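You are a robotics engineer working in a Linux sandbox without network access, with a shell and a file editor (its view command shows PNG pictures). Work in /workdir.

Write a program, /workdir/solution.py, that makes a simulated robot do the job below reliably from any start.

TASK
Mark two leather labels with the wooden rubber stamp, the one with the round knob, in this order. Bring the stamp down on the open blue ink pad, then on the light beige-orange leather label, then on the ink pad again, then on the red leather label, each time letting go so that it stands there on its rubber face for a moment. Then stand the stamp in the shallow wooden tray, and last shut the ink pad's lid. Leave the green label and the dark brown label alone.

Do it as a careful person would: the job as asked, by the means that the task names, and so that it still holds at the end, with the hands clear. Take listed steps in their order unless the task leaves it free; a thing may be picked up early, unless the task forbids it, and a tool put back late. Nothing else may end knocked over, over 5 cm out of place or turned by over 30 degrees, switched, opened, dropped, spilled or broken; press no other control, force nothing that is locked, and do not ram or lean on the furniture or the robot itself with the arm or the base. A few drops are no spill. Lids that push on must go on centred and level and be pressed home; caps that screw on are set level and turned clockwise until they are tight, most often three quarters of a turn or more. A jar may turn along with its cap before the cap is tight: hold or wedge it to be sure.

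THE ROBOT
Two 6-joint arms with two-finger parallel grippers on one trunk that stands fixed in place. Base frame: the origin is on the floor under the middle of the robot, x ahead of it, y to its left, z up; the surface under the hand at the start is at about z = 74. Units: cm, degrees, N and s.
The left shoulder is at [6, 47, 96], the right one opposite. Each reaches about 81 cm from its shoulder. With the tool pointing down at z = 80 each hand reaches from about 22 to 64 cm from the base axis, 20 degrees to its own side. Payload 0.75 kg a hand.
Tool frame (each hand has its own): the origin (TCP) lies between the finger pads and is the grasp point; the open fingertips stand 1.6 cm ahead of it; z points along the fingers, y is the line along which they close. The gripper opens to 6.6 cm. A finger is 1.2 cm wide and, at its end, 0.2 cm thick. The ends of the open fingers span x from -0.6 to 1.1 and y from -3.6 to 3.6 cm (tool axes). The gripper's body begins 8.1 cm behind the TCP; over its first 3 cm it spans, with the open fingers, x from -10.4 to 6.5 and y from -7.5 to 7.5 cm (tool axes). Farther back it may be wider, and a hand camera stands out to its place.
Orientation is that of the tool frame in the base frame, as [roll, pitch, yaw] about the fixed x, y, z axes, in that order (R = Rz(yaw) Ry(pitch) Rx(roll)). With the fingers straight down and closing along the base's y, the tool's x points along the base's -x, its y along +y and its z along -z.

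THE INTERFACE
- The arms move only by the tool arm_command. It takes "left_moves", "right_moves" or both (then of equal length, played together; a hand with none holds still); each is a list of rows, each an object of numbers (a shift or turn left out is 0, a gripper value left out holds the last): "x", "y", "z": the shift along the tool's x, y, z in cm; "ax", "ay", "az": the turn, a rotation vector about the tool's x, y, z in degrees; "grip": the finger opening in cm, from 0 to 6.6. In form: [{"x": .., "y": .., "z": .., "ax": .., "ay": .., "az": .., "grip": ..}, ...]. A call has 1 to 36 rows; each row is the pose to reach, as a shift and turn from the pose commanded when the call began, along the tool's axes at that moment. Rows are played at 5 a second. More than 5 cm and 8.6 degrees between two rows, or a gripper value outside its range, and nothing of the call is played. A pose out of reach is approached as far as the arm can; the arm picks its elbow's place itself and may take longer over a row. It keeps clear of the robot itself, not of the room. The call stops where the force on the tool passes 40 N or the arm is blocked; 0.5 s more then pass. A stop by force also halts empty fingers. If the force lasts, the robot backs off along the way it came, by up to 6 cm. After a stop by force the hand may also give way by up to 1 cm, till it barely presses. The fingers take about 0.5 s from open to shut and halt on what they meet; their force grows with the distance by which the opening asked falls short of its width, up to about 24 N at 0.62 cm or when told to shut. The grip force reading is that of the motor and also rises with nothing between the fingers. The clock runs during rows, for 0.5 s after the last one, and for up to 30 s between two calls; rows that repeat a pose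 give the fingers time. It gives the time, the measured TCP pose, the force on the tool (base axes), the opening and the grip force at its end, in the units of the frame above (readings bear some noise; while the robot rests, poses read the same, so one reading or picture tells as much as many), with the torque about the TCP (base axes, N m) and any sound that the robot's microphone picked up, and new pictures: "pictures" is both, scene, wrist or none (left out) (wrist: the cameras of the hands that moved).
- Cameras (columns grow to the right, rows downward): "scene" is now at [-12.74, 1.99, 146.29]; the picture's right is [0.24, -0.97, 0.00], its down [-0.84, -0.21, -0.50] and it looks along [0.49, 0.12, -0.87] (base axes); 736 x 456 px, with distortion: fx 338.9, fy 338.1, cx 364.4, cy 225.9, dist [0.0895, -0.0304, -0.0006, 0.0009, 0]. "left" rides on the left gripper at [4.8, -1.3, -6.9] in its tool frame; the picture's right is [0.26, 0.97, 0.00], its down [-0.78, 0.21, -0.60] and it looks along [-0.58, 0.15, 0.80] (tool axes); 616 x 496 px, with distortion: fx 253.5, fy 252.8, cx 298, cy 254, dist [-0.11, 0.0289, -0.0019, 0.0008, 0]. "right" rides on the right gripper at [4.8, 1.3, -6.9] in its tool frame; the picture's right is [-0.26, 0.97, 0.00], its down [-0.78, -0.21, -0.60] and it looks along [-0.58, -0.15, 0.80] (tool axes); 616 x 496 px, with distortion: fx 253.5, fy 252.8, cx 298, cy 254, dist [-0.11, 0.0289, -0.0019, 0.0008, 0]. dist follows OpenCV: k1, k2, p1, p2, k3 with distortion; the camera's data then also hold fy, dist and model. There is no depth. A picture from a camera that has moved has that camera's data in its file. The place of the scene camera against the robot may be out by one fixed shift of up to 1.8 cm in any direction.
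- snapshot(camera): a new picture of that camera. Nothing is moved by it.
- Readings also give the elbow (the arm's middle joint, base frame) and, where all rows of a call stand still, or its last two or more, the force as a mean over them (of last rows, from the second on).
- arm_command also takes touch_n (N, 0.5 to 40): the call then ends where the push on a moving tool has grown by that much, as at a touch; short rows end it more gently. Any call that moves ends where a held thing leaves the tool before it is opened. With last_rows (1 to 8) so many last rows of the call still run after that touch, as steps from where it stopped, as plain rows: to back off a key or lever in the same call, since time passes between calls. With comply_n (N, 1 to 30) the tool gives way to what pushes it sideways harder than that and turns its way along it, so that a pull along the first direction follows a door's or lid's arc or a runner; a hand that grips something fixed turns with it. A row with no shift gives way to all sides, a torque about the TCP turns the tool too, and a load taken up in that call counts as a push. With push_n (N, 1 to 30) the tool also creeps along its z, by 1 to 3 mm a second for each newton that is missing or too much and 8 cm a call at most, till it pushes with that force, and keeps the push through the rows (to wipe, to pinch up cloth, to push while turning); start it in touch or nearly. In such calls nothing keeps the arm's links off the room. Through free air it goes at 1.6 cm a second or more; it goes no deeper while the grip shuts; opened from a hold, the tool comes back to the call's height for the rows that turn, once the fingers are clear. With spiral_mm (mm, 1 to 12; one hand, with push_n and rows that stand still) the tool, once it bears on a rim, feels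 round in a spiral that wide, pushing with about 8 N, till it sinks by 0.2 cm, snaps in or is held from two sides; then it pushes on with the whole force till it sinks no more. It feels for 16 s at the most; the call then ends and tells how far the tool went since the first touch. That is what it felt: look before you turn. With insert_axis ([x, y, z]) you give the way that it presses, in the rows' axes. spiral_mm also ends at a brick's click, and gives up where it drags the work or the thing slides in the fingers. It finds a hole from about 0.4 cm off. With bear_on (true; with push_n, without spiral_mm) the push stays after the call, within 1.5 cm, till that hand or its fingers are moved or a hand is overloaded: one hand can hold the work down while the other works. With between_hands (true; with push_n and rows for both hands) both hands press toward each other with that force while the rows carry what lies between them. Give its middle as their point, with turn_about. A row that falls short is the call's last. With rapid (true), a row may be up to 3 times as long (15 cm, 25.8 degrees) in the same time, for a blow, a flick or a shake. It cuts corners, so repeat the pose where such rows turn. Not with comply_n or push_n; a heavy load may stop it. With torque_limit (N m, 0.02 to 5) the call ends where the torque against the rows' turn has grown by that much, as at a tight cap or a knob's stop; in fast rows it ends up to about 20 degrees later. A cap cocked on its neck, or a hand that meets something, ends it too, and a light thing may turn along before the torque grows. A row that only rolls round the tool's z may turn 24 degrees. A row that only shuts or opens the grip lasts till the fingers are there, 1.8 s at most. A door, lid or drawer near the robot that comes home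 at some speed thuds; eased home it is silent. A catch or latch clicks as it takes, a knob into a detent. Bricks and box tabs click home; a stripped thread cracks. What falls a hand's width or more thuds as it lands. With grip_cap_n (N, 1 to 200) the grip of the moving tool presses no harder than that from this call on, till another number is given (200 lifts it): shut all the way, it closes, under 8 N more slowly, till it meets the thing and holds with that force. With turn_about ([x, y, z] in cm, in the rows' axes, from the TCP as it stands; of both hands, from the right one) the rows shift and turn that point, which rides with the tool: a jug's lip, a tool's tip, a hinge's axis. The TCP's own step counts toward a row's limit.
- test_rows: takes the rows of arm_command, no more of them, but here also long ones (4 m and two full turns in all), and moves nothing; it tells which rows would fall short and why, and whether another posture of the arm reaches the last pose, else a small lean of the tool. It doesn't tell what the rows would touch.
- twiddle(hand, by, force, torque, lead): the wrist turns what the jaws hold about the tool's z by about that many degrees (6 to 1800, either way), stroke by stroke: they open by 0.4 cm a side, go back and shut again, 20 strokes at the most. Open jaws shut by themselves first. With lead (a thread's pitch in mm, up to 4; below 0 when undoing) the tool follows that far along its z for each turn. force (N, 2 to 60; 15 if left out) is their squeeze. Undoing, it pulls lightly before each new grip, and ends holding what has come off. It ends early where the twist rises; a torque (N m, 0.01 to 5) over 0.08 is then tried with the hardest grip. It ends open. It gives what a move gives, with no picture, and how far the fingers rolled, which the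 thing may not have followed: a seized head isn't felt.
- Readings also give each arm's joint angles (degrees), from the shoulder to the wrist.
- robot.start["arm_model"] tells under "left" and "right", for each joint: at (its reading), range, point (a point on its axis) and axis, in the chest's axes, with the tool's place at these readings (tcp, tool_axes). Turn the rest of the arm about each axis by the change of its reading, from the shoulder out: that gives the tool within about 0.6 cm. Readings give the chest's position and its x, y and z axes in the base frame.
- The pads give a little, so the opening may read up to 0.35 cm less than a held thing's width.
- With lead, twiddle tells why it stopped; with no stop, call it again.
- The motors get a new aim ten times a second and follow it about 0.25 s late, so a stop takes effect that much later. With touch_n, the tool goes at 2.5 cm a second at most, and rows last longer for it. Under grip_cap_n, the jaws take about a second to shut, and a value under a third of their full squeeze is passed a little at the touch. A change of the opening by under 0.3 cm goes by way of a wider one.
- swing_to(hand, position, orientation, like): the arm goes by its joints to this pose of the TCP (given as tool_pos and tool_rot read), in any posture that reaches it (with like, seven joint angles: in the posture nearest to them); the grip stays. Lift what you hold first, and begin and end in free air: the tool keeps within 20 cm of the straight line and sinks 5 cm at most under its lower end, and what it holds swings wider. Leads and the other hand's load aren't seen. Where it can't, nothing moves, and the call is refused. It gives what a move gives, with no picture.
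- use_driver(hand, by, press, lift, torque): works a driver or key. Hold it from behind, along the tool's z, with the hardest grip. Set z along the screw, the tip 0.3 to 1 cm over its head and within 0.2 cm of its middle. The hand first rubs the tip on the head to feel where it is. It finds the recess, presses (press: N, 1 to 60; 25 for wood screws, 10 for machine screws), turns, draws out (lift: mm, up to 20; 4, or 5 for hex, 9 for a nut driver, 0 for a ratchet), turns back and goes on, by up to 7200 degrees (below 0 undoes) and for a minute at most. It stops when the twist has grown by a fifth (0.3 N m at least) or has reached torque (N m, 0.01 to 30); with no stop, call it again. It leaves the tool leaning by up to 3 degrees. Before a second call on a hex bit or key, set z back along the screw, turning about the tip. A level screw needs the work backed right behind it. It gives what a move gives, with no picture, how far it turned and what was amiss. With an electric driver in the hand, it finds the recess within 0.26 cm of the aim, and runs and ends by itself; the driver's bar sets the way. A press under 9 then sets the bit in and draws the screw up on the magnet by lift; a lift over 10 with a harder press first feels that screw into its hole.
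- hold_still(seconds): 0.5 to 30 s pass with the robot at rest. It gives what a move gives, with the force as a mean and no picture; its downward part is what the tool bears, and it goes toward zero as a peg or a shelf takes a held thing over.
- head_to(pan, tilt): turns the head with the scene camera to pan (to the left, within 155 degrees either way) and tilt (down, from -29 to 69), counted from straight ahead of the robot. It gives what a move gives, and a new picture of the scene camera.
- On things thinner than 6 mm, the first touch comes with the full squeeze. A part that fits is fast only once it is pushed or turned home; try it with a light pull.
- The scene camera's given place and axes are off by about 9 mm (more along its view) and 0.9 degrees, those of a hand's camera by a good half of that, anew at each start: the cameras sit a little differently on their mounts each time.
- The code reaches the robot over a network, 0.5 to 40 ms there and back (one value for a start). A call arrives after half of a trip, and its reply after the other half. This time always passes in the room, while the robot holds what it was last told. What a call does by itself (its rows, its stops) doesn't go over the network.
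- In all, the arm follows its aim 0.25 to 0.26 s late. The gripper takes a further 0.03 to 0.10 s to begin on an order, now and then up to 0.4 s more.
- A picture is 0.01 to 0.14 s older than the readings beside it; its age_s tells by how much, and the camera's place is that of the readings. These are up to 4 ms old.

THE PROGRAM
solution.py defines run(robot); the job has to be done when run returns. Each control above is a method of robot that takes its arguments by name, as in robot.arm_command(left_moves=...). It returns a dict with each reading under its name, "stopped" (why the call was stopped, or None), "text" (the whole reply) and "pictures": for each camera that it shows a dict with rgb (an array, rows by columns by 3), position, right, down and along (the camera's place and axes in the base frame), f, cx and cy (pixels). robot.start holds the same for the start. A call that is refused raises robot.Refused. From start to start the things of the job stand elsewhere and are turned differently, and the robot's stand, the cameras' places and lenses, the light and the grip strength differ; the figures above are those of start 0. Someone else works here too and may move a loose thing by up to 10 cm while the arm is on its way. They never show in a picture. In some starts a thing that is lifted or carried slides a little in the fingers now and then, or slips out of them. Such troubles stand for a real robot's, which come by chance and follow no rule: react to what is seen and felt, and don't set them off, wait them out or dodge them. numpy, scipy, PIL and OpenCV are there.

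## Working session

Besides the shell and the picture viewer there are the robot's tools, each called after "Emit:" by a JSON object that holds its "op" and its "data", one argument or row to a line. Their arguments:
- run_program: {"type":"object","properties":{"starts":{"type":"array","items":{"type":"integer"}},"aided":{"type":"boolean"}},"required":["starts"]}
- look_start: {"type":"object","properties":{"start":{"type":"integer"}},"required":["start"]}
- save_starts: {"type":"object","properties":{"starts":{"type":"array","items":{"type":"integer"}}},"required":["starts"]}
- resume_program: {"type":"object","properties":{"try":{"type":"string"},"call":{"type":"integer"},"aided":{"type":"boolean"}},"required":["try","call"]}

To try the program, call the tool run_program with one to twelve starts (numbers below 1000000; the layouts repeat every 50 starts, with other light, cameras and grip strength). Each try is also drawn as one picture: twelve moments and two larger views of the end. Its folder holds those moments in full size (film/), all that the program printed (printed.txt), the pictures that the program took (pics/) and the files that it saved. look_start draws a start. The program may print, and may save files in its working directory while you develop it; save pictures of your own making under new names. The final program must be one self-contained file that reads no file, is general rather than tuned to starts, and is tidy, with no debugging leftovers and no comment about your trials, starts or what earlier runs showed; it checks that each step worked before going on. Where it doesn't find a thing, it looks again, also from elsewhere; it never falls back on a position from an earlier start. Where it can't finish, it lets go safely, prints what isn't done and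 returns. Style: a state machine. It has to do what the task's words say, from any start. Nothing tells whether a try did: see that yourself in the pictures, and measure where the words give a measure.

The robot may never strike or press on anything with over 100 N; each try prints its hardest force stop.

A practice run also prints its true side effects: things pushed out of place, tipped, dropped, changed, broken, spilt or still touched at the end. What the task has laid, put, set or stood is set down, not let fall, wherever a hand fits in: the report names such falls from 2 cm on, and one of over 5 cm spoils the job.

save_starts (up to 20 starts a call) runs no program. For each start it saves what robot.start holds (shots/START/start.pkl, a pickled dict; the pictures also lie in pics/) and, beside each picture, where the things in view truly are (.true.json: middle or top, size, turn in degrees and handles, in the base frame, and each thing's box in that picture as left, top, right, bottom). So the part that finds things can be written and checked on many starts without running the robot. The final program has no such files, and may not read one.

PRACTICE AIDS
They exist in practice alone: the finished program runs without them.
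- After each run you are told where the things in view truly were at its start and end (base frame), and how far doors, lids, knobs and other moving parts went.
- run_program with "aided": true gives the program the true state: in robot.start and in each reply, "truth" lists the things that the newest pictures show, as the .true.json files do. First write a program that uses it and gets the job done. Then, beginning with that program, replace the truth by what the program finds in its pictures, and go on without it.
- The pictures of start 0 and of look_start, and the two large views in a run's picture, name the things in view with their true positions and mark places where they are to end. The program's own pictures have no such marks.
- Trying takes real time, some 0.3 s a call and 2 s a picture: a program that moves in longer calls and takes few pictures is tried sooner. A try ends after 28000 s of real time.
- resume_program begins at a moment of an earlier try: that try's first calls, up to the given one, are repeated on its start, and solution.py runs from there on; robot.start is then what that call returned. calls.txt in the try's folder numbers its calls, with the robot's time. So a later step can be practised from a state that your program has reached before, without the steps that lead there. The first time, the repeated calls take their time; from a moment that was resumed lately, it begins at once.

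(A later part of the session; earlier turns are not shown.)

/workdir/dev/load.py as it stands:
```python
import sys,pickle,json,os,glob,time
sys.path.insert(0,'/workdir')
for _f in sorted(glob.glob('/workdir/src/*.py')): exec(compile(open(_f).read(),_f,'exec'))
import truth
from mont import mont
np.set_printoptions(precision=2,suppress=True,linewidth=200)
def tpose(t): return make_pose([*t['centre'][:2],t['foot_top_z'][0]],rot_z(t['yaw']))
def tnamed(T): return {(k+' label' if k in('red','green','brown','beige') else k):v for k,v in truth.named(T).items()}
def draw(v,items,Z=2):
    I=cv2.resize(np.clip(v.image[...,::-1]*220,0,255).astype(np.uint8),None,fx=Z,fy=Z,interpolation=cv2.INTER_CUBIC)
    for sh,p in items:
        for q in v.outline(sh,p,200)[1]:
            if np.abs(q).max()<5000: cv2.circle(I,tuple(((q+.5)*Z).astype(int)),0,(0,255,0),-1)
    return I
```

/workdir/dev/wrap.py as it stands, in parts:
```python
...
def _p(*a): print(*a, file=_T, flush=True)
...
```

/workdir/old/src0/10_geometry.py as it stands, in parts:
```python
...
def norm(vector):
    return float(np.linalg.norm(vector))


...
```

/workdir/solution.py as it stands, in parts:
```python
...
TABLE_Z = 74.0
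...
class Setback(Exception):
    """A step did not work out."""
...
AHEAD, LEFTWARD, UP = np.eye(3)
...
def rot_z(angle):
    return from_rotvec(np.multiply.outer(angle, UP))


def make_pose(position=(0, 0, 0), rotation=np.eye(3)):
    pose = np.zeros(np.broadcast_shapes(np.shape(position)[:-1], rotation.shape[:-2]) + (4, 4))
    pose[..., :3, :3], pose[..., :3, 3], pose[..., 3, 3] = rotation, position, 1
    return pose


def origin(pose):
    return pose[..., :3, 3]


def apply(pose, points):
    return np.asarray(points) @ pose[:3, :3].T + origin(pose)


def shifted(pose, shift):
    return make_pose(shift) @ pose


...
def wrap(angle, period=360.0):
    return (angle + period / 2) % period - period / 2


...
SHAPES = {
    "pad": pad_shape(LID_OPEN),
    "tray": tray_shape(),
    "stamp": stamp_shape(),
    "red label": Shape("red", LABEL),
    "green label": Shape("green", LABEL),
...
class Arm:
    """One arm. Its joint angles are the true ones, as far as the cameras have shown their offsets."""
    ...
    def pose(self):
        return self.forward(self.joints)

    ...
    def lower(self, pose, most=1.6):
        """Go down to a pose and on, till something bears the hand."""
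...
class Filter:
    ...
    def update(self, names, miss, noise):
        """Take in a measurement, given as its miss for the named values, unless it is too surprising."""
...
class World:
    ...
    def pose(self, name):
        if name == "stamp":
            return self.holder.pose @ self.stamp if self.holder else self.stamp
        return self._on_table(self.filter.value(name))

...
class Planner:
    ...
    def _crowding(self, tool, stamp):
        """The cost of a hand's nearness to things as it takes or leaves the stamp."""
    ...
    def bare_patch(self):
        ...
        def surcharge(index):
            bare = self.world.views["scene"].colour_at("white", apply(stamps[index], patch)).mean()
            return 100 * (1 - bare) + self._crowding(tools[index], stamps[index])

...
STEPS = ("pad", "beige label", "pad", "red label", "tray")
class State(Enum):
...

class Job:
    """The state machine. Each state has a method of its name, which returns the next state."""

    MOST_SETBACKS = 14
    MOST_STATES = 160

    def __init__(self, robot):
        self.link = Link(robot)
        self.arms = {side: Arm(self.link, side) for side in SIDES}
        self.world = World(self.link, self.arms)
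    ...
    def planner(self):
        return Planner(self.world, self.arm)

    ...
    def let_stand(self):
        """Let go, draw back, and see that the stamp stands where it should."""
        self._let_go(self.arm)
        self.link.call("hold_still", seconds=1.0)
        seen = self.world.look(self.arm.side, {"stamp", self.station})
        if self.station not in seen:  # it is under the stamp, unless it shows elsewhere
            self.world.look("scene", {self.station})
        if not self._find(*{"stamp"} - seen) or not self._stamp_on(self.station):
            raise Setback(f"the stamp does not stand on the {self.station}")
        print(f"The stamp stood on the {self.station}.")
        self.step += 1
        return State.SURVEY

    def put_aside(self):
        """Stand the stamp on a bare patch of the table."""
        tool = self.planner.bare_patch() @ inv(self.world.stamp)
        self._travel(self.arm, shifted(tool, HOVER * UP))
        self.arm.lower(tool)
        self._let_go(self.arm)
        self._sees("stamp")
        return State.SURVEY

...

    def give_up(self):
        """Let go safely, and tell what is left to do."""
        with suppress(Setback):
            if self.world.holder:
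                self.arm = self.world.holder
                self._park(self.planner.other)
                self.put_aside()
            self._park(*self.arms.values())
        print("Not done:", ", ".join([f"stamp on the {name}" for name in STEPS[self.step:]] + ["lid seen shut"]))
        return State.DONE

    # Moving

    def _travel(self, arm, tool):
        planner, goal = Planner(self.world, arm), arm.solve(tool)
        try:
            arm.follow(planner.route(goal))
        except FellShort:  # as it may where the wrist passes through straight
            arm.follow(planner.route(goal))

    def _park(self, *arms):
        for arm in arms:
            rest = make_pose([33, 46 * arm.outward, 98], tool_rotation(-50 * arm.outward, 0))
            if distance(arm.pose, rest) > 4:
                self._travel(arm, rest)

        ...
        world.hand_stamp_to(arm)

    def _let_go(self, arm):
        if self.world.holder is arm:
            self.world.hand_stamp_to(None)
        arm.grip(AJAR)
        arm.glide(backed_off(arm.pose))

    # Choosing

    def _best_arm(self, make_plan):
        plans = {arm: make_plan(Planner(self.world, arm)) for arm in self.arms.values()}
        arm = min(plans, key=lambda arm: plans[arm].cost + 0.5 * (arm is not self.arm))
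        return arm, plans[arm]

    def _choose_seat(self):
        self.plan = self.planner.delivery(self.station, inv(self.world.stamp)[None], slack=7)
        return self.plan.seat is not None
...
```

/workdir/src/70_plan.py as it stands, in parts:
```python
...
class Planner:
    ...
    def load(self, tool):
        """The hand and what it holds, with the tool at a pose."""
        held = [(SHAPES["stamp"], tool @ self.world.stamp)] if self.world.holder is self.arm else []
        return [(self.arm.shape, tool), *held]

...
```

```bash
cd /workdir && cat src/00_head.py src/10_geometry.py src/20_shapes.py src/30_view.py src/40_match.py
```

```text
"""Stamp two leather labels, stand the stamp in its tray and shut the ink pad.

The job is a state machine (class Job, at the end). It finds things by fitting
their outlines to the camera pictures, keeps their places in a filter that also
learns how far the cameras and hands lie from their readings, and looks again
before and after every step.

Lengths are in cm, angles in degrees, and poses are 4 x 4 matrices.
"""

import itertools
from collections import namedtuple
from contextlib import suppress
from copy import copy
from enum import Enum, auto
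from functools import lru_cache

import cv2
import numpy as np
from numpy.linalg import inv, norm
from scipy.spatial import ConvexHull
from scipy.spatial.transform import Rotation

TABLE_Z = 74.0
OPEN = 6.6
SIDES = ("left", "right")


class Setback(Exception):
    """A step did not work out."""


class FellShort(Setback):
    """An arm did not get to a pose that it was given."""


# ---------------------------------------------------------------------------
# Geometry
# ---------------------------------------------------------------------------

AHEAD, LEFTWARD, UP = np.eye(3)


def from_rotvec(vector):
    vector = np.array(vector, float)
    rotation = Rotation.from_rotvec(vector.reshape(-1, 3), degrees=True)
    return rotation.as_matrix().reshape(*vector.shape, 3)


def to_rotvec(matrix):
    return Rotation.from_matrix(matrix[..., :3, :3]).as_rotvec(degrees=True)


def rot_x(angle):
    return from_rotvec(np.multiply.outer(angle, AHEAD))


def rot_y(angle):
    return from_rotvec(np.multiply.outer(angle, LEFTWARD))


def rot_z(angle):
    return from_rotvec(np.multiply.outer(angle, UP))


def make_pose(position=(0, 0, 0), rotation=np.eye(3)):
    pose = np.zeros(np.broadcast_shapes(np.shape(position)[:-1], rotation.shape[:-2]) + (4, 4))
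    pose[..., :3, :3], pose[..., :3, 3], pose[..., 3, 3] = rotation, position, 1
    return pose


def origin(pose):
    return pose[..., :3, 3]


def apply(pose, points):
    return np.asarray(points) @ pose[:3, :3].T + origin(pose)


def shifted(pose, shift):
    return make_pose(shift) @ pose


def nudged(pose, change):
    """The pose after a shift and a turn about its origin: six numbers, in base axes."""
    return make_pose(origin(pose) + change[..., :3], from_rotvec(change[..., 3:]) @ pose[..., :3, :3])


def difference(pose, other):
    """The change that nudges the other pose into this one."""
    return np.concatenate([origin(pose) - origin(other), to_rotvec(pose @ inv(other))], axis=-1)


def distance(pose, other):
    return norm(origin(pose) - origin(other), axis=-1)


def angle_between(pose, other):
    return norm(difference(pose, other)[..., 3:], axis=-1)


def wrap(angle, period=360.0):
    return (angle + period / 2) % period - period / 2


def bearing(vector):
    return np.degrees(np.arctan2(vector[..., 1], vector[..., 0]))


def lean(vector):
    """The angle between a vector and the vertical."""
    return np.degrees(np.arctan2(np.hypot(vector[..., 0], vector[..., 1]), vector[..., 2]))


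def ramp(value, low, high):
    return np.clip((value - low) / (high - low), 0, 1)


def grid(*axes):
    """Every combination of the values given for each axis, one to a row."""
    return np.stack(np.meshgrid(*axes, indexing="ij"), axis=-1).reshape(-1, len(axes)).astype(float)


def around(reach, step):
    """Evenly spaced values from -reach to reach, zero among them."""
    return np.linspace(-reach, reach, 2 * int(np.ceil(reach / step)) + 1)


def tool_rotation(heading, tilt):
    """Fingers down, tipped by tilt toward heading, with the camera behind them."""
    return rot_z(heading) @ rot_y(180 - tilt)


# ---------------------------------------------------------------------------
# Shapes. A thing's origin is the middle of its foot, and its x is its long way.
# ---------------------------------------------------------------------------

class Shape:
    """A colour and a form made of convex parts, each given by its corner points.

    The function `telling` picks the points whose outline can be trusted to show that colour.
    The outline of a hollow thing is that of its `envelope`.
    """

    def __init__(self, colour, *parts, telling=lambda points: np.ones(len(points), bool), envelope=None):
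        hulls = [ConvexHull(part) for part in parts]
        self.colour, self.telling = colour, telling
        self.parts = [hull.points[hull.vertices] for hull in hulls]
        self.planes = [np.unique(hull.equations.round(4), axis=0) for hull in hulls]
        self.outlined = self.parts if envelope is None else [envelope]
        corners = np.vstack(self.outlined)
        self.middle = (corners.min(axis=0) + corners.max(axis=0)) / 2
        self.grain = max(0.4, 0.11 * norm(corners - self.middle, axis=1).max())
        self.flat = self.middle[2] < 1.5

    def hides(self, pose, eye, points, margin=0.1):
        """Which points the shape hides from an eye."""
        eye, points = apply(inv(pose), eye), apply(inv(pose), points)
        hidden = np.zeros(len(points), bool)
        for planes in self.planes:
            rate = (points - eye) @ planes[:, :3].T + 1e-9
            crossing = (margin - planes[:, :3] @ eye - planes[:, 3]) / rate
            enters = np.where(rate < 0, crossing, 0.0).max(axis=1)
            leaves = np.where(rate > 0, crossing, 0.995).min(axis=1)
            hidden |= (0 < enters) & (enters < leaves)
        return hidden


def slab(length, width, radius, *levels):
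    """A box with rounded corners; each level is (height, inset of the outline)."""
    angles = np.radians(np.add.outer([0, 90, 180, 270], [0, 30, 60, 90]).ravel())
    quadrants = np.repeat([[1, 1], [-1, 1], [-1, -1], [1, -1]], 4, axis=0)
    centres = quadrants * [length / 2 - radius, width / 2 - radius]
    spokes = np.c_[np.cos(angles), np.sin(angles)]
    return np.vstack([np.c_[centres + spokes * (radius - inset), np.full(16, height)]
                      for height, inset in levels])


def lathe(*levels):
    """A turned part; each level is (height, radius)."""
    angles = np.radians(np.arange(0, 360, 15))
    return np.vstack([np.c_[radius * np.cos(angles), radius * np.sin(angles), np.full(24, height)]
                      for height, radius in levels])


def stamp_shape():
    """Block, neck and knob. One long side of the block wears a white sticker."""
    return Shape("wood", slab(6.2, 3.02, 0.3, (0.52, 0.16), (0.61, 0), (1.49, 0), (1.78, 0.29)),
                 lathe((1.78, 0.88), (3.54, 0.69)),
                 lathe((3.54, 0.69), (4.8, 1.17), (5.7, 1.55), (6.3, 1.58), (6.9, 1.46), (7.4, 0.93), (7.82, 0.05)),
                 telling=lambda points: (np.abs(points[:, 0]) > 2.5) | (points[:, 2] > 1.2))


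def tray_shape():
    """A floor and four rims."""
    side, end = grid([-7.4, 7.4], [4.25, 5.0], [0, 1.4]), grid([6.75, 7.5], [-4.9, 4.9], [0, 1.4])
    return Shape("wood", grid([-7, 7], [-4.5, 4.5], [-0.1, 0]), side, end, side * [1, -1, 1], end * [-1, 1, 1],
                 envelope=slab(15.05, 10.05, 0.85, (0, 0.2), (1.25, 0), (1.4, 0.16)))


@lru_cache
def pad_shape(lid_angle):
    """The ink pad's case, its lid and the lid's tab."""
    hinge = make_pose(HINGE, rot_x(-lid_angle))
    return Shape("blue", slab(11.0, 7.2, 0.6, (0, 0), (0.95, 0)),
                 apply(hinge, slab(10.92, 7.0, 0.47, (0, 0), (0.49, 0)) - [0, 3.85, 0]),
                 apply(hinge, grid([-1.37, 1.37], [-7.0, -LID_LENGTH], [0.32, 0.5])))


def finger_pair(opening, *sections):
    """Two fingers; each section is (z, span in x, span in y from the gripping face)."""
    finger = np.vstack([grid(x, y, [z]) for z, x, y in sections]) + [0, opening / 2, 0]
    return finger, finger * [1, -1, 1]


@lru_cache
def hand_shape(opening):
    """Fingers, their rail, the camera, its bracket and the wrist, in tool axes."""
    fingers = finger_pair(opening, (1.5, [-0.2, 0.9], [-0.1, 0.2]), (-4.0, [-2.2, 2.0], [0, 2.4]),
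                          (-8.0, [-2.8, 2.8], [0, 2.9]))
    return Shape("black", *fingers, grid([-2.8, 2.8], [-7.6, 7.6], [-8.1, -14.0]),
                 np.vstack([grid([2.8, 4.5], [-3.5, 3.5], [-6.0]), grid([2.8, 6.6], [-3.5, 3.5], [-8.5, -12])]),
                 grid([-11.5, 0], [-3.0, 3.0], [-10.0, -18.5]), grid([-3.2, 3.2], [-3.2, 3.2], [-14.0, -24.0]))


HINGE = np.array([0.0, 3.7, 1.2])
LID_LENGTH = 8.34
LID_OPEN = 115
KNOB = np.array([0.0, 0.0, 6.1])
LABEL = slab(4.8, 2.6, 0.5, (0, 0), (0.27, 0))
SHAPES = {
    "pad": pad_shape(LID_OPEN),
    "tray": tray_shape(),
    "stamp": stamp_shape(),
    "red label": Shape("red", LABEL),
    "green label": Shape("green", LABEL),
    "brown label": Shape("brown", LABEL),
    "beige label": Shape("wood", LABEL),
}
FINGERTIPS = Shape("black", *finger_pair(OPEN, (1.47, [-0.12, 0.84], [-0.1, 0.06]),
                                         (-1.6, [-1.18, 1.47], [0.18, 1.33])),
                   telling=lambda points: points[:, 2] > -1.5)
ROBOT_BASE = Shape("black", grid([-20, 17.5], [-70, 70], [TABLE_Z, 83.6]))
CLUTTER = Shape("white", grid([0, 100], [-100, 100], [0, TABLE_Z + 1.0]))


# ---------------------------------------------------------------------------
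# Pictures
# ---------------------------------------------------------------------------

HUES = {  # middle hue, spread of the hue, least saturation
    "wood": (31.0, 7.5, 0.28), "brown": (18.0, 5.0, 0.28), "red": (3.0, 8.0, 0.38), "green": (110.0, 40.0, 0.13),
}


def sample(image, pixels, outside=0.0):
    """The image's values at pixels (rows x columns x 2), interpolated."""
    return cv2.remap(image, pixels.astype(np.float32), None, cv2.INTER_LINEAR,
                     borderMode=cv2.BORDER_CONSTANT, borderValue=outside)


def camera_pose(picture):
    axes = np.array([picture["right"], picture["down"], picture["along"]]).T
    return make_pose(picture["position"], Rotation.from_matrix(axes).as_matrix())


class View:
    """One picture: its lens, its pose, and where it shows which colour."""

    def __init__(self, picture):
        self.pose = camera_pose(picture)
        self.focal = np.array([picture["f"], picture.get("fy", picture["f"])])
        self.centre = np.array([picture["cx"], picture["cy"]])
        self.distortion = picture.get("dist", np.zeros(5))
        rgb = np.asarray(picture["rgb"], np.float32)
        self.size = np.array(rgb.shape[1::-1])
        self.image = rgb / self._table_white(rgb)
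        self.shading = np.log(cv2.GaussianBlur(self.image.mean(axis=2), (0, 0), 0.7) + 0.05)
        self.colours = self._colour_maps()

    def _table_white(self, rgb):
        pixels = self.project(grid(range(22, 64), range(-40, 50), [TABLE_Z]))
        pixels = pixels[self.shows(pixels)]
        values = sample(rgb, pixels[None])[0] if len(pixels) > 200 else rgb[::4, ::4].reshape(-1, 3)
        level = values.min(axis=1)
        bright = values[level >= 0.75 * np.percentile(level, 95)]
        unclipped = bright[bright.max(axis=1) < 252]
        cast = np.median(unclipped if len(unclipped) > 20 else bright, axis=0) + 1
        return (cast / cast.mean() * (np.median(bright) + 1)).astype(np.float32)

    def _colour_maps(self):
        smooth = cv2.GaussianBlur(self.image, (0, 0), 0.7)
        hue, saturation, value = cv2.split(cv2.cvtColor(smooth, cv2.COLOR_RGB2HSV))
        chroma = saturation * value
        maps = {name: (ramp(np.abs(wrap(hue - middle)), 1.2 * spread, 0.8 * spread)
                       * ramp(saturation, least - 0.04, least + 0.04) * ramp(chroma, 0.035, 0.065))
                for name, (middle, spread, least) in HUES.items()}
        maps["blue"] = ramp((smooth[..., 2] - smooth[..., 0]) / (value + 0.05), 0.09, 0.15)
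        maps["black"] = ramp(value, 0.44, 0.36) * ramp(chroma, 0.065, 0.035) * (1 - maps["blue"])
        maps["white"] = ramp(value, 0.5, 0.6) * ramp(saturation, 0.12, 0.08)
        maps["dark"] = np.maximum(maps["black"], ramp(value, 0.3, 0.24))
        return maps

    def rays(self, points):
        """Where points lie in the picture of an ideal lens of unit focal length."""
        local = (points - origin(self.pose)) @ self.pose[:3, :3]
        return local[..., :2] / np.maximum(local[..., 2:], 0.05)

    def project(self, points):
        k1, k2, p1, p2 = self.distortion[:4]
        rays = self.rays(points)
        x, y = rays[..., 0], rays[..., 1]
        r2 = np.minimum(x * x + y * y, 3.5)
        gain = 1 + k1 * r2 + k2 * r2 * r2 + np.clip(2 * (p1 * y + p2 * x), -0.1, 0.1)
        return np.stack([x * gain + p2 * r2, y * gain + p1 * r2], -1) * self.focal + self.centre

    def shows(self, pixels, margin=4):
        return np.all((pixels >= margin) & (pixels < self.size - margin), axis=-1)

    def colour_at(self, colour, points):
        return sample(self.colours[colour], self.project(points)[None])[0]

    def scale(self, point):
        """Pixels per cm at a point."""
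        return self.focal[0] / max((point - origin(self.pose)) @ self.pose[:3, 2], 3.0)

    def outline(self, shape, pose, count):
        """About count points along a shape's silhouette, their pixels and their outward normals."""
        hulls = []
        for part in shape.outlined:
            rays = self.rays(apply(pose, part))
            order = cv2.convexHull(rays.astype(np.float32), returnPoints=False)[:, 0]
            sides = np.roll(rays[order], -1, axis=0) - rays[order]
            lengths = norm(sides, axis=1) + 1e-9
            hulls.append((part[order], rays[order], sides[:, ::-1] * [1, -1] / lengths[:, None], lengths))
        spacing = sum(hull[3].sum() for hull in hulls) / count
        points, tangents = [], []
        for hull in hulls:
            corners, _, outward, lengths = hull
            marks = np.interp(np.arange(spacing / 2, lengths.sum() - 1e-9, spacing),
                              np.r_[0, np.cumsum(lengths)], np.arange(len(lengths) + 1))
            side = marks.astype(int)
            along = corners[(side + 1) % len(corners)] - corners[side]
            spots = corners[side] + along * (marks - side)[:, None]
            rays = self.rays(apply(pose, spots)) + np.multiply.outer([0, 4 / self.focal[0]], outward[side])
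            free = shape.telling(spots)
            for other in hulls:
                if other is not hull:
                    beyond = rays @ other[2].T - np.sum(other[1] * other[2], axis=1)
                    free &= np.all(beyond.max(axis=2) > 0.25 * spacing, axis=0)
            points.append(spots[free])
            tangents.append(along[free])
        points, tangents = np.vstack(points), np.vstack(tangents)
        pixels = self.project(apply(pose, points))
        step = self.project(apply(pose, points + 0.01 * tangents)) - pixels
        return points, pixels, step[:, ::-1] * [1, -1] / (norm(step, axis=1, keepdims=True) + 1e-12)

    def in_sight(self, points, others):
        """Which points lie in the picture and behind none of the other (shape, pose) pairs."""
        clear = self.shows(self.project(points))
        for shape, pose in others:
            clear &= ~shape.hides(pose, origin(self.pose), points)
        return clear

    def camouflaged(self, shape, points, others):
        """Which of a shape's points are seen against another thing of the same colour."""
        eye, alike = origin(self.pose), np.zeros(len(points), bool)
        for other, pose in others:
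            if other.colour == shape.colour:
                alike |= other.hides(pose, eye, eye + 10 * (points - eye), margin=0.7)
        return alike

    def edges(self, colour, pixels, normals, reach, camouflaged):
        """For each outline point, how far out the colour's edge lies, and whether there is one."""
        steps = np.arange(-reach - 5, reach + 3.1, 0.5)
        lines = pixels[:, None] + normals[:, None] * steps[:, None]
        shade = sample(self.image, lines)
        own = sample(self.colours[colour], lines)
        blocked = np.maximum(own * ~camouflaged[:, None], sample(self.colours["black"], lines, outside=1.0))
        middle = np.arange(10, len(steps) - 6)
        slope = np.zeros(own.shape)
        slope[:, 1:-1] = norm(shade[:, 2:] - shade[:, :-2], axis=2)
        slope = cv2.GaussianBlur(slope, (5, 1), 1.0)
        inner = np.max([own[:, middle - k] for k in (3, 6, 10)], axis=0)
        outer = 1 - np.mean([blocked[:, middle + k] for k in (4, 6)], axis=0)
        peak = (slope[:, middle] >= slope[:, middle - 1]) & (slope[:, middle] > slope[:, middle + 1])
        quality = slope[:, middle] * peak * (inner > 0.5) * (outer > 0.5)
        best = np.argmax(quality * (1 - 0.5 * (steps[middle] / reach) ** 2), axis=1)
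        rows = np.arange(len(pixels))
        before, top, after = (slope[rows, middle[best] + k] for k in (-1, 0, 1))
        fine = np.clip(0.25 * (after - before) / (2 * top - before - after + 1e-9), -0.5, 0.5)
        return steps[middle[best]] + fine, quality[rows, best] > 0.005 + 0.03 * norm(shade[rows, middle[best]], axis=1)


# ---------------------------------------------------------------------------
# Fitting shapes to a picture
# ---------------------------------------------------------------------------

# Of the outline, the share `visible` is in sight, and of that the share `support` lies on an edge.
Match = namedtuple("Match", "pose covariance visible support")

SHAPE_NOISE = np.diag(np.repeat([0.06, 0.6], 3) ** 2)
TILE = 6.0
TILES = grid(np.arange(19, 68, TILE), np.arange(-45, 46, TILE), [TABLE_Z])


def sweep(view, shape, pose, shifts):
    """Of a pose's shifted copies, the one whose outline best encloses the colour, and its score."""
    points, _, normals = view.outline(shape, pose, 40 + 10 * len(shape.outlined))
    pixels = view.project(apply(pose, points) + shifts[:, None])
    step = normals * max(1.5, 0.8 * shape.grain * view.scale(origin(pose)))
    colour = view.colours[shape.colour]
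    sameness = sample(colour, pixels + step, 1.0)
    if not shape.flat:
        contrast = np.ptp([sample(view.shading, pixels + k * step) for k in (-0.7, 0, 0.7)], axis=0)
        sameness *= 1 - 0.8 * ramp(contrast, 0.08, 0.25) * view.shows(pixels)
    scores = np.mean(sample(colour, pixels - step) * (1 - sameness), axis=1)
    return scores.max(), shifted(pose, shifts[scores.argmax()])


def fit(view, shape, start, freedom, others=(), slack=2.0):
    """Pull a shape's outline onto the picture's edges; freedom is how far its pose may give."""
    pose, change, stiffness = start, np.zeros(6), np.diag(np.power(freedom, -2.0))
    scale = view.scale(apply(start, shape.middle))
    stages = np.array([2.0, 1.4, 1.0, 0.6, 0.3, 0.2, 0.15])
    for reach in np.maximum(stages[stages <= slack] * shape.grain * scale, 2.5):
        points, pixels, normals = view.outline(shape, pose, 100 + 30 * len(shape.outlined))
        spots = apply(pose, points)
        camouflaged = view.camouflaged(shape, spots, others)
        offsets, found = view.edges(shape.colour, pixels, normals, reach, camouflaged & ~shape.flat)
        visible = view.in_sight(spots, others) & (found | ~(camouflaged & shape.flat))
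        visible &= found | (sample(view.colours["dark"], (pixels + 3 * normals)[None])[0] < 0.5)
        found &= visible
        if found.sum() < 15:
            return Match(start, None, visible.mean(), 0.0)
        points, normals, edge = points[found], normals[found], (pixels + normals * offsets[:, None])[found]
        noise = reach / 3
        for _ in range(3):
            spots = apply(pose, points)
            pixels = view.project(spots)
            misses = np.sum((edge - pixels) * normals, axis=1)
            gains = np.sum((view.project(spots + 1e-3 * np.eye(3)[:, None]) - pixels) * normals, axis=2).T / 1e-3
            jacobian = np.c_[gains, np.radians(np.cross(spots - origin(pose), gains))]
            weighted = jacobian.T / (noise ** 2 + misses ** 2) / 9  # neighbouring points err alike
            information = weighted @ jacobian + stiffness
            change = change + np.linalg.solve(information, weighted @ misses - stiffness @ change)
            pose = nudged(start, change)
    support = np.sum(np.abs(misses) < 0.6 + 0.06 * scale) / visible.sum()
    depth = np.pad(0.012 * (origin(pose) - origin(view.pose)), (0, 3))
    return Match(pose, inv(information) + np.outer(depth, depth) + SHAPE_NOISE, visible.mean(), support)


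def merit(match):
    return match.support * match.visible ** 0.3


def is_plain(match):
    return match.visible > 0.6 and merit(match) > 0.78


def turned(stance, period):
    """A way of resting on the table, turned to every side."""
    return make_pose(rotation=rot_z(np.arange(-period / 2, period / 2, 15))) @ stance


def seek(view, shape, tiles, stances, freedom, others):
    """The best match on some tiles of the table, for a thing that rests in one of the stances."""
    shifts = grid(around(TILE / 2, shape.grain), around(TILE / 2, shape.grain), [0])
    height = apply(stances[0], shape.middle)[2]
    candidates = []
    for tile in tiles:
        if view.colour_at(shape.colour, tile + 1.5 * shifts + height * UP).mean() > 0.03:
            swept = [sweep(view, shape, shifted(stance, tile), shifts) for stance in stances]
            candidates += sorted(swept, key=lambda pair: -pair[0])[:2]
    candidates.sort(key=lambda pair: -pair[0])
    matches = [fit(view, shape, pose, freedom, others) for score, pose in candidates[:10] if score > 0.25]
    return max(matches, key=merit, default=Match(None, None, 0.0, 0.0))
```

```bash
cd /workdir && cat sm.py tr.sh dev/ed.py lk.py; cat dev/replay.py; ls runs | tail -30; df -h . | tail -1
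```

```text
# sm.py RUN : one compact summary per try of a run (aided or not)
import sys,glob,re,pickle,numpy as np
for d in sorted(glob.glob('/workdir/runs/%03d_start*'%int(sys.argv[1])),key=lambda d:int(d.split('start')[1])):
    T=open(d+'/trace.txt').read().split('\n'); out=[]
    for a,b in zip(T,T[1:]):
        if a.startswith('  on ') and (b.startswith('SURVEY') or 'SETBACK' in b):
            m=re.match(r'  on (\w+).*?(True|False) \[(.*?)\] yaw (\S+)',a); e=np.hypot(*list(map(float,m[3].split()))[:2]); t=re.search(r'TRUE \[(.*?)\] foot (\S+) yaw (\S+) tilt (\S+)',a)
            out.append(f"{m[1][:1]}{'' if m[2]=='True' else '!'} {e:.1f}"+(f"/{np.hypot(*map(float,t[1].split())):.1f}" if t else '')+f" y{float(m[4]):.0f}"+(f' t{t[4]}' if t and t[4]!='0' else ''))
    ev=[]; G=pickle.load(open(d+'/log.pkl','rb')); last={}; hold=None
    for i,l in enumerate(G['looks']):
        for n,p in l['poses'].items():
            if n!='stamp' and n in last and i>4 and np.linalg.norm(p[:2,3]-last[n][:2,3])>1.5: ev.append(f'{i}:{n[:3]} jump {np.linalg.norm(p[:2,3]-last[n][:2,3]):.1f}')
            last[n]=p
        if l['holder']==l['camera'] and 'stamp' in l['wanted']:
            if 'stamp' not in l['seen']: ev.append(f'{i}:held unseen')
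            h=np.linalg.inv(l['pose'])@l['poses']['stamp']
            if hold is not None and np.linalg.norm(h[:3,3]-hold[:3,3])>.5 and not T[[k for k,x in enumerate(T) if x.startswith(f'  look {i} ')][0]+1].startswith('  on'): ev.append(f'{i}:slide {np.linalg.norm(h[:3,3]-hold[:3,3]):.1f}')
            hold=h
        else: hold=None
    ev+=[re.sub(r'\s+',' ',x)[3:70] for x in T if '!!' in x and 'thud' not in x]; th=sum('thud' in x for x in T)
    print(d.split('start')[1],'|',', '.join(out),'| HO' *('HAND_OVER' in ''.join(T)),f'thuds {th}' if th!=1 else '',*ev)
#!/bin/bash
# tr.sh RUN START [pattern]  : compact trace
grep -v "^    move" /workdir/runs/$(printf %03d $1)_start$2/trace.txt | sed -E 's/ err \[[^]]*\]//; s/ +/ /g; s/\[ /[/g; s/ \]/]/g' | cut -c1-${W:-170}
def sub(f,a,b):
    import glob
    f=glob.glob(f'/workdir/src/{f}*')[0] if '/' not in f else f
    s=open(f).read(); assert s.count(a)==1,(f,a,s.count(a)); open(f,'w').write(s.replace(a,b))
def cut(f,a,b,new):
    "replace from the start of a up to the start of b"
    import glob
    f=glob.glob(f'/workdir/src/{f}*')[0] if '/' not in f else f
    s=open(f).read(); assert s.count(a)==1,(a,s.count(a)); i=s.index(a); j=s.index(b,i+1) if b else len(s); open(f,'w').write(s[:i]+new+s[j:])
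import sys,glob
from mont import mont
# lk.py cols scale RUN/START:a-b ...
files=[];names=[]
for a in sys.argv[3:]:
    if ':' in a: r,a=a.split(':'); run='/workdir/runs/%03d_start%d'%tuple(map(int,r.split('/')))
    for i in range(int(a.split('-')[0]),int(a.split('-')[-1])+1): files.append(f'{run}/look{i:02d}.jpg'); names.append(f'{r}:{i}')
mont(files,'view/a.png',int(sys.argv[1]),float(sys.argv[2]),names)
exec(open('/workdir/dev/load.py').read())
import copy as _cp
class Fake:
    Refused=KeyError
    def __init__(s,l): s.start=l['readings']; s.l=l
    def snapshot(s,camera): return {'pictures':{camera:dict(s.l['picture'],rgb=cv2.imdecode(s.l['picture']['rgb'],1))}}
_C={}
def log(run):
    if run not in _C: _C.clear(); _C[run]=pickle.load(open('/workdir/runs/%03d_start%d/log.pkl'%tuple(map(int,run.split('/'))),'rb'))
    return _C[run]
def restore(run,i):
    l=log(run)['looks'][i]; j=Job(Fake(l)); w=j.world; b=_cp.deepcopy(l['before'])
    w.filter.state,w.filter.covariance=b.pop('filter'); w.__dict__.update(b); w.holder=j.arms.get(l['holder'])
    for h in SIDES: j.arms[h].offsets=w.filter.value(h)[6:]
    w._sight_fingertips=lambda c:None
    return j,w,l
def _note(fn, tag):
    def g(self, camera, name, *a, **k):
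        m = fn(self, camera, name, *a, **k); self.last=getattr(self,'last',{}); self.last[tag+name]=m
        if m.visible > .25 or tag: self.notes=getattr(self,'notes','')+(f" {tag}{name[:2]}{m.visible*9.9:.0f}/{m.support*100:.0f}")
        return m
    return g
World._track = _note(World._track, ''); World._seek = _note(World._seek, 'S:')
def relook(run,i):
    j,w,l=restore(run,i); seen=w.look(l['camera'],l['wanted']); return j,w,l,seen
def cropat(I,v,p,r,Z,out=400):
    x,y=((v.project(p)+.5)*Z).astype(int); r=int(r*v.scale(p)*Z); I=cv2.copyMakeBorder(I,1500,1500,1500,1500,0)
    return cv2.resize(I[y+1500-r:y+1500+r,x+1500-r:x+1500+r],(out,out),interpolation=cv2.INTER_CUBIC)
010_start27
010_start33
011_start14
011_start16
011_start17
011_start2
011_start5
011_start6
011_start7
011_start9
012_start19
012_start21
012_start26
012_start28
012_start34
012_start35
012_start58
012_start60
012_start61
012_start62
012_start65
012_start68
013_start120
013_start122
013_start123
013_start124
013_start125
013_start129
013_start130
013_start131
/dev/vda        252G  4.0G   78G   5% /
```

```bash
cd /workdir && export OMP_NUM_THREADS=1 OPENBLAS_NUM_THREADS=1 && cat > dev/t_dev.py <<'E'
# how far do readings at the end of a call lie from the commanded end pose; and did the stamp ever jump while standing
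import glob,pickle,numpy as np
from scipy.spatial.transform import Rotation as R
for d in sorted(glob.glob('/workdir/runs/01[1-3]_start*')):
    G=pickle.load(open(d+'/log.pkl','rb')); last=None; ev=[]
    for i,l in enumerate(G['looks']):
        p=l['poses'].get('stamp')
        if p is not None and not l['holder']:
            if last is not None and np.linalg.norm(p[:2,3]-last[:2,3])>1.5: ev.append((i,round(float(np.linalg.norm(p[:2,3]-last[:2,3])),1)))
            last=p
        elif l['holder']: last=None
    print(d[-12:],ev, len(G['calls']), len(G['looks']))
E
python dev/t_dev.py; ls runs/013_start120 | head -30; cat runs/013_start120/printed.txt
```

```text
/011_start14 [] 199 52
/011_start16 [(3, 2.0), (41, 1.9)] 291 80
/011_start17 [] 155 42
s/011_start2 [] 178 48
s/011_start5 [(6, 3.1)] 163 45
s/011_start6 [(3, 1.6)] 199 51
s/011_start7 [] 152 42
s/011_start9 [(3, 1.8)] 164 42
/012_start19 [] 171 49
/012_start21 [(3, 1.8)] 169 49
/012_start26 [] 178 51
/012_start28 [] 183 51
/012_start34 [] 187 49
/012_start35 [] 186 52
/012_start58 [] 182 49
/012_start60 [] 164 48
/012_start61 [] 175 46
/012_start62 [] 176 50
/012_start65 [] 186 53
/012_start68 [] 194 52
013_start120 [] 177 48
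013_start122 [(3, 1.8)] 159 49
013_start123 [] 175 48
013_start124 [] 172 49
013_start125 [] 174 49
013_start129 [] 160 46
013_start130 [] 166 50
013_start131 [] 172 50
calls.txt
film
film.png
log.pkl
look00.jpg
look01.jpg
look02.jpg
look03.jpg
look04.jpg
look05.jpg
look06.jpg
look07.jpg
look08.jpg
look09.jpg
look10.jpg
look11.jpg
look12.jpg
look13.jpg
look14.jpg
look15.jpg
look16.jpg
look17.jpg
look18.jpg
look19.jpg
look20.jpg
look21.jpg
look22.jpg
look23.jpg
look24.jpg
look25.jpg
The stamp stood on the pad.
The stamp stood on the beige label.
The stamp stood on the pad.
The stamp stood on the red label.
The stamp stood on the tray.
The lid is shut, and the job is done.
looks 48 calls 177 real 272
```

```bash
cd /workdir && W=220 ./tr.sh 11 5 | head -16
```

```text
PREPARE step 0 c0 t0.0 right q [52. 29. 59. -0. 92. 52.] w 6.62
 look 0 c2 scene S:pa10/100 S:tr8/88 S:st8/85 S:re10/100 S:gr10/84 S:br10/100 S:be10/100 | true [25.7, -8.5, 77.9] tilt 0 d [2.44 -1.35 -4.17]
 look 1 c3 left tr5/100 br10/98 be10/100 | true [25.7, -8.5, 77.9] tilt 0 d [2.44 -1.35 -4.17]
 look 2 c4 right pa10/100 re10/100 gr5/100 br4/98 be10/100 | true [25.7, -8.5, 77.9] tilt 0 d [2.44 -1.35 -4.17]
 look 3 c7 scene pa10/100 tr8/91 re10/100 gr10/88 br10/100 be10/100 st8/65 S:st10/77 | true [25.7, -8.5, 77.9] tilt 0 d [2.44 -1.35 -4.17]
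SURVEY step 0 c7 t13.3 right q [2. -4. 110. 1. 73. -48.] w 6.62
APPROACH step 0 c7 t13.3 right q [2. -4. 110. 1. 73. -48.] w 6.62
 SETBACK no hand can take the stamp to the pad
RECOVER step 0 c7 t13.3 left q [-2. -4. 110. -1. 73. 48.] w 6.59
 look 4 c12 left tr5/88 br10/100 be5/88 S:st0/0 | true [25.7, -8.5, 77.9] tilt 0 d [2.44 -1.35 -4.17]
SURVEY step 0 c12 t19.9 left q [-0. -7. 100. -2. 87. 50.] w 5.03
 look 5 c13 left tr5/92 br10/100 be5/90 S:st9/58
 look 6 c14 scene pa10/100 tr8/91 re10/100 gr10/88 br10/99 be10/100 S:st10/78 | true [25.7, -8.5, 77.9] tilt 0 d [-0.16 -0.37 0.18]
APPROACH step 0 c14 t19.9 left q [-0. -7. 100. -2. 88. 50.] w 5.03
 look 7 c19 right pa8/96 re10/100 gr9/100 be7/98 st10/82 knob [-0.08 0.06 6.62] lean 0.1 z 74.08 | true [25.7, -8.5, 77.9] tilt 0 d [-0.13 -0.24 0.08]
GRASP step 0 c19 t32.8 right q [65. 27. 97. -4. 47. 21.] w 5.04
```

```bash
cd /workdir && export OMP_NUM_THREADS=1 OPENBLAS_NUM_THREADS=1 && python - <<'E'
from dev.ed import *
sub('70',"return 100 * (1 - bare) + self._crowding(tools[index], stamps[index])","return 100 * (1 - bare) + min(self._crowding(tools[index], stamps[index]), 30)")
cut('80','    def give_up(self):','    # Moving','''    def give_up(self):
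        """Let go safely, and tell what is left to do."""
        self.arm = self.world.holder or self.arm
        for put_down in (self.put_aside, self._put_down_here):
            with suppress(Setback):
                if self.world.holder:
                    put_down()
        for arm in self.arms.values():
            with suppress(Setback):
                self._park(arm)
        left = [f"standing the stamp {place_words(name)}" for name in STEPS[self.step:]]
        print("Not done:", ", ".join([*left, "seeing the ink pad's lid shut"]))
        return State.DONE

''')
sub('80','''    # Choosing
''','''    def _put_down_here(self):
        lowest = min(apply(self.world.pose("stamp"), part)[:, 2].min() for part in SHAPES["stamp"].parts)
        with suppress(Setback):
            self.arm.lower(shifted(self.arm.pose, (TABLE_Z + 2.0 - lowest) * UP), most=2.6)
        self._let_go(self.arm)

    # Choosing
''')
sub('80','''class Job:
''','''def place_words(name):
    return f"{'in' if name == 'tray' else 'on'} the {name}"


class Job:
''')
sub('80','raise Setback(f"the stamp does not stand on the {self.station}")','raise Setback(f"the stamp does not stand {place_words(self.station)}")')
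sub('80','print(f"The stamp stood on the {self.station}.")','print(f"The stamp stood {place_words(self.station)}.")')
sub('80','''        """Stand the stamp on a bare patch of the table."""
''','''        """Stand the stamp on a bare patch of the table."""
        self._park(self.planner.other)
''')
E
cat > dev/fault.py <<'E'

# ---- development fault injection ----
_F = dict(done=False, state=None)
def _arm_fault(job):
    rng = np.random.default_rng(int(abs(np.sum(job.link.readings['right_tool_pos'])) * 1000) + SEED)
    _F.update(job=job, rng=rng, kind=str(rng.choice(KINDS)), step=int(rng.integers(0, 5)))
    if _F['kind'] == 'movelid': _F['step'] = 5
    print('FAULT plan', _F['kind'], _F['step'])
_init = Job.__init__
def _init2(self, robot): _init(self, robot); _arm_fault(self)
Job.__init__ = _init2
def _say(*a): print('FAULT', *a); _p('  FAULT', *a); _F['done'] = True
def _wrong_place(w, name):
    rng = _F['rng']
    for _ in range(200):
        a, r = rng.uniform(0, 360), rng.uniform(3, 10); s = rot_z(a) @ [r, 0, 0]; p = origin(w.pose(name)) + s
        size = dict(pad=8, tray=8).get(name, 3)
        if 24 < p[0] < 58 and all(norm((p - origin(w.pose(n)))[:2]) > size + dict(pad=7, tray=7).get(n, 2) for n in w.known if n not in (name, 'stamp')): break
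    turn = rng.uniform(-25, 25)
    if name == 'stamp': w.stamp = make_pose(p, rot_z(turn) @ w.stamp[:3, :3])
    else: w.filter.state[w.filter.index[name]] += [s[0], s[1], turn]
    _say('belief of', name, 'shifted', s.round(1), round(turn))
def _fstate(name):
    fn = getattr(Job, name)
    def g(self):
        _F['state'] = name; w = self.world; rng = _F['rng']
        if not _F['done'] and self.step == _F['step']:
            k = _F['kind']
            if k == 'movestation' and name == 'carry': _wrong_place(w, self.station)
            if k == 'movelid' and name == 'shut_lid': _wrong_place(w, 'pad')
            if k == 'aside' and name == 'carry': _say('aside'); return State.PUT_ASIDE
            if k == 'giveup' and name == 'set_down': _say('giveup'); return State.GIVE_UP
        if not _F['done'] and _F['kind'] == 'movestamp' and name == 'approach': _wrong_place(w, 'stamp')
        return fn(self)
    setattr(Job, name, g)
for _s in State:
    if _s is not State.DONE: _fstate(_s.name.lower())
_play = Arm._play
def _play2(self, poses, **grip):
    job, rng = _F['job'], _F['rng']
    if not _F['done'] and job.step == _F['step'] and job.world.holder is self and _F['state'] == 'carry' and len(poses) > 3 and not grip:
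        if _F['kind'] == 'drop':
            k = int(rng.integers(1, len(poses))); _play(self, poses[:k]); _say('drop from', round(job.world.pose('stamp')[2, 3] - 74, 1), 'at', origin(job.world.pose('stamp'))[:2])
            _play(self, list(poses[k:k + 2]), grip=4.2); _play(self, [self.commanded] * 3, grip=0.0)
            raise Setback('the held thing left the tool')
    return _play(self, poses, **grip)
Arm._play = _play2
E
cat > build.sh <<'E'
#!/bin/bash
# build.sh [final | fault "kind,kind" SEED]
cd /workdir; cat src/*.py > solution.py; [ "$1" = final ] || cat dev/wrap.py >> solution.py
if [ "$1" = fault ]; then echo "KINDS='$2'.split(','); SEED=${3:-0}" >> solution.py; cat dev/fault.py >> solution.py; fi
python -m py_compile solution.py && wc -l solution.py
E
./build.sh fault drop 0
```

```text
1664 solution.py
```

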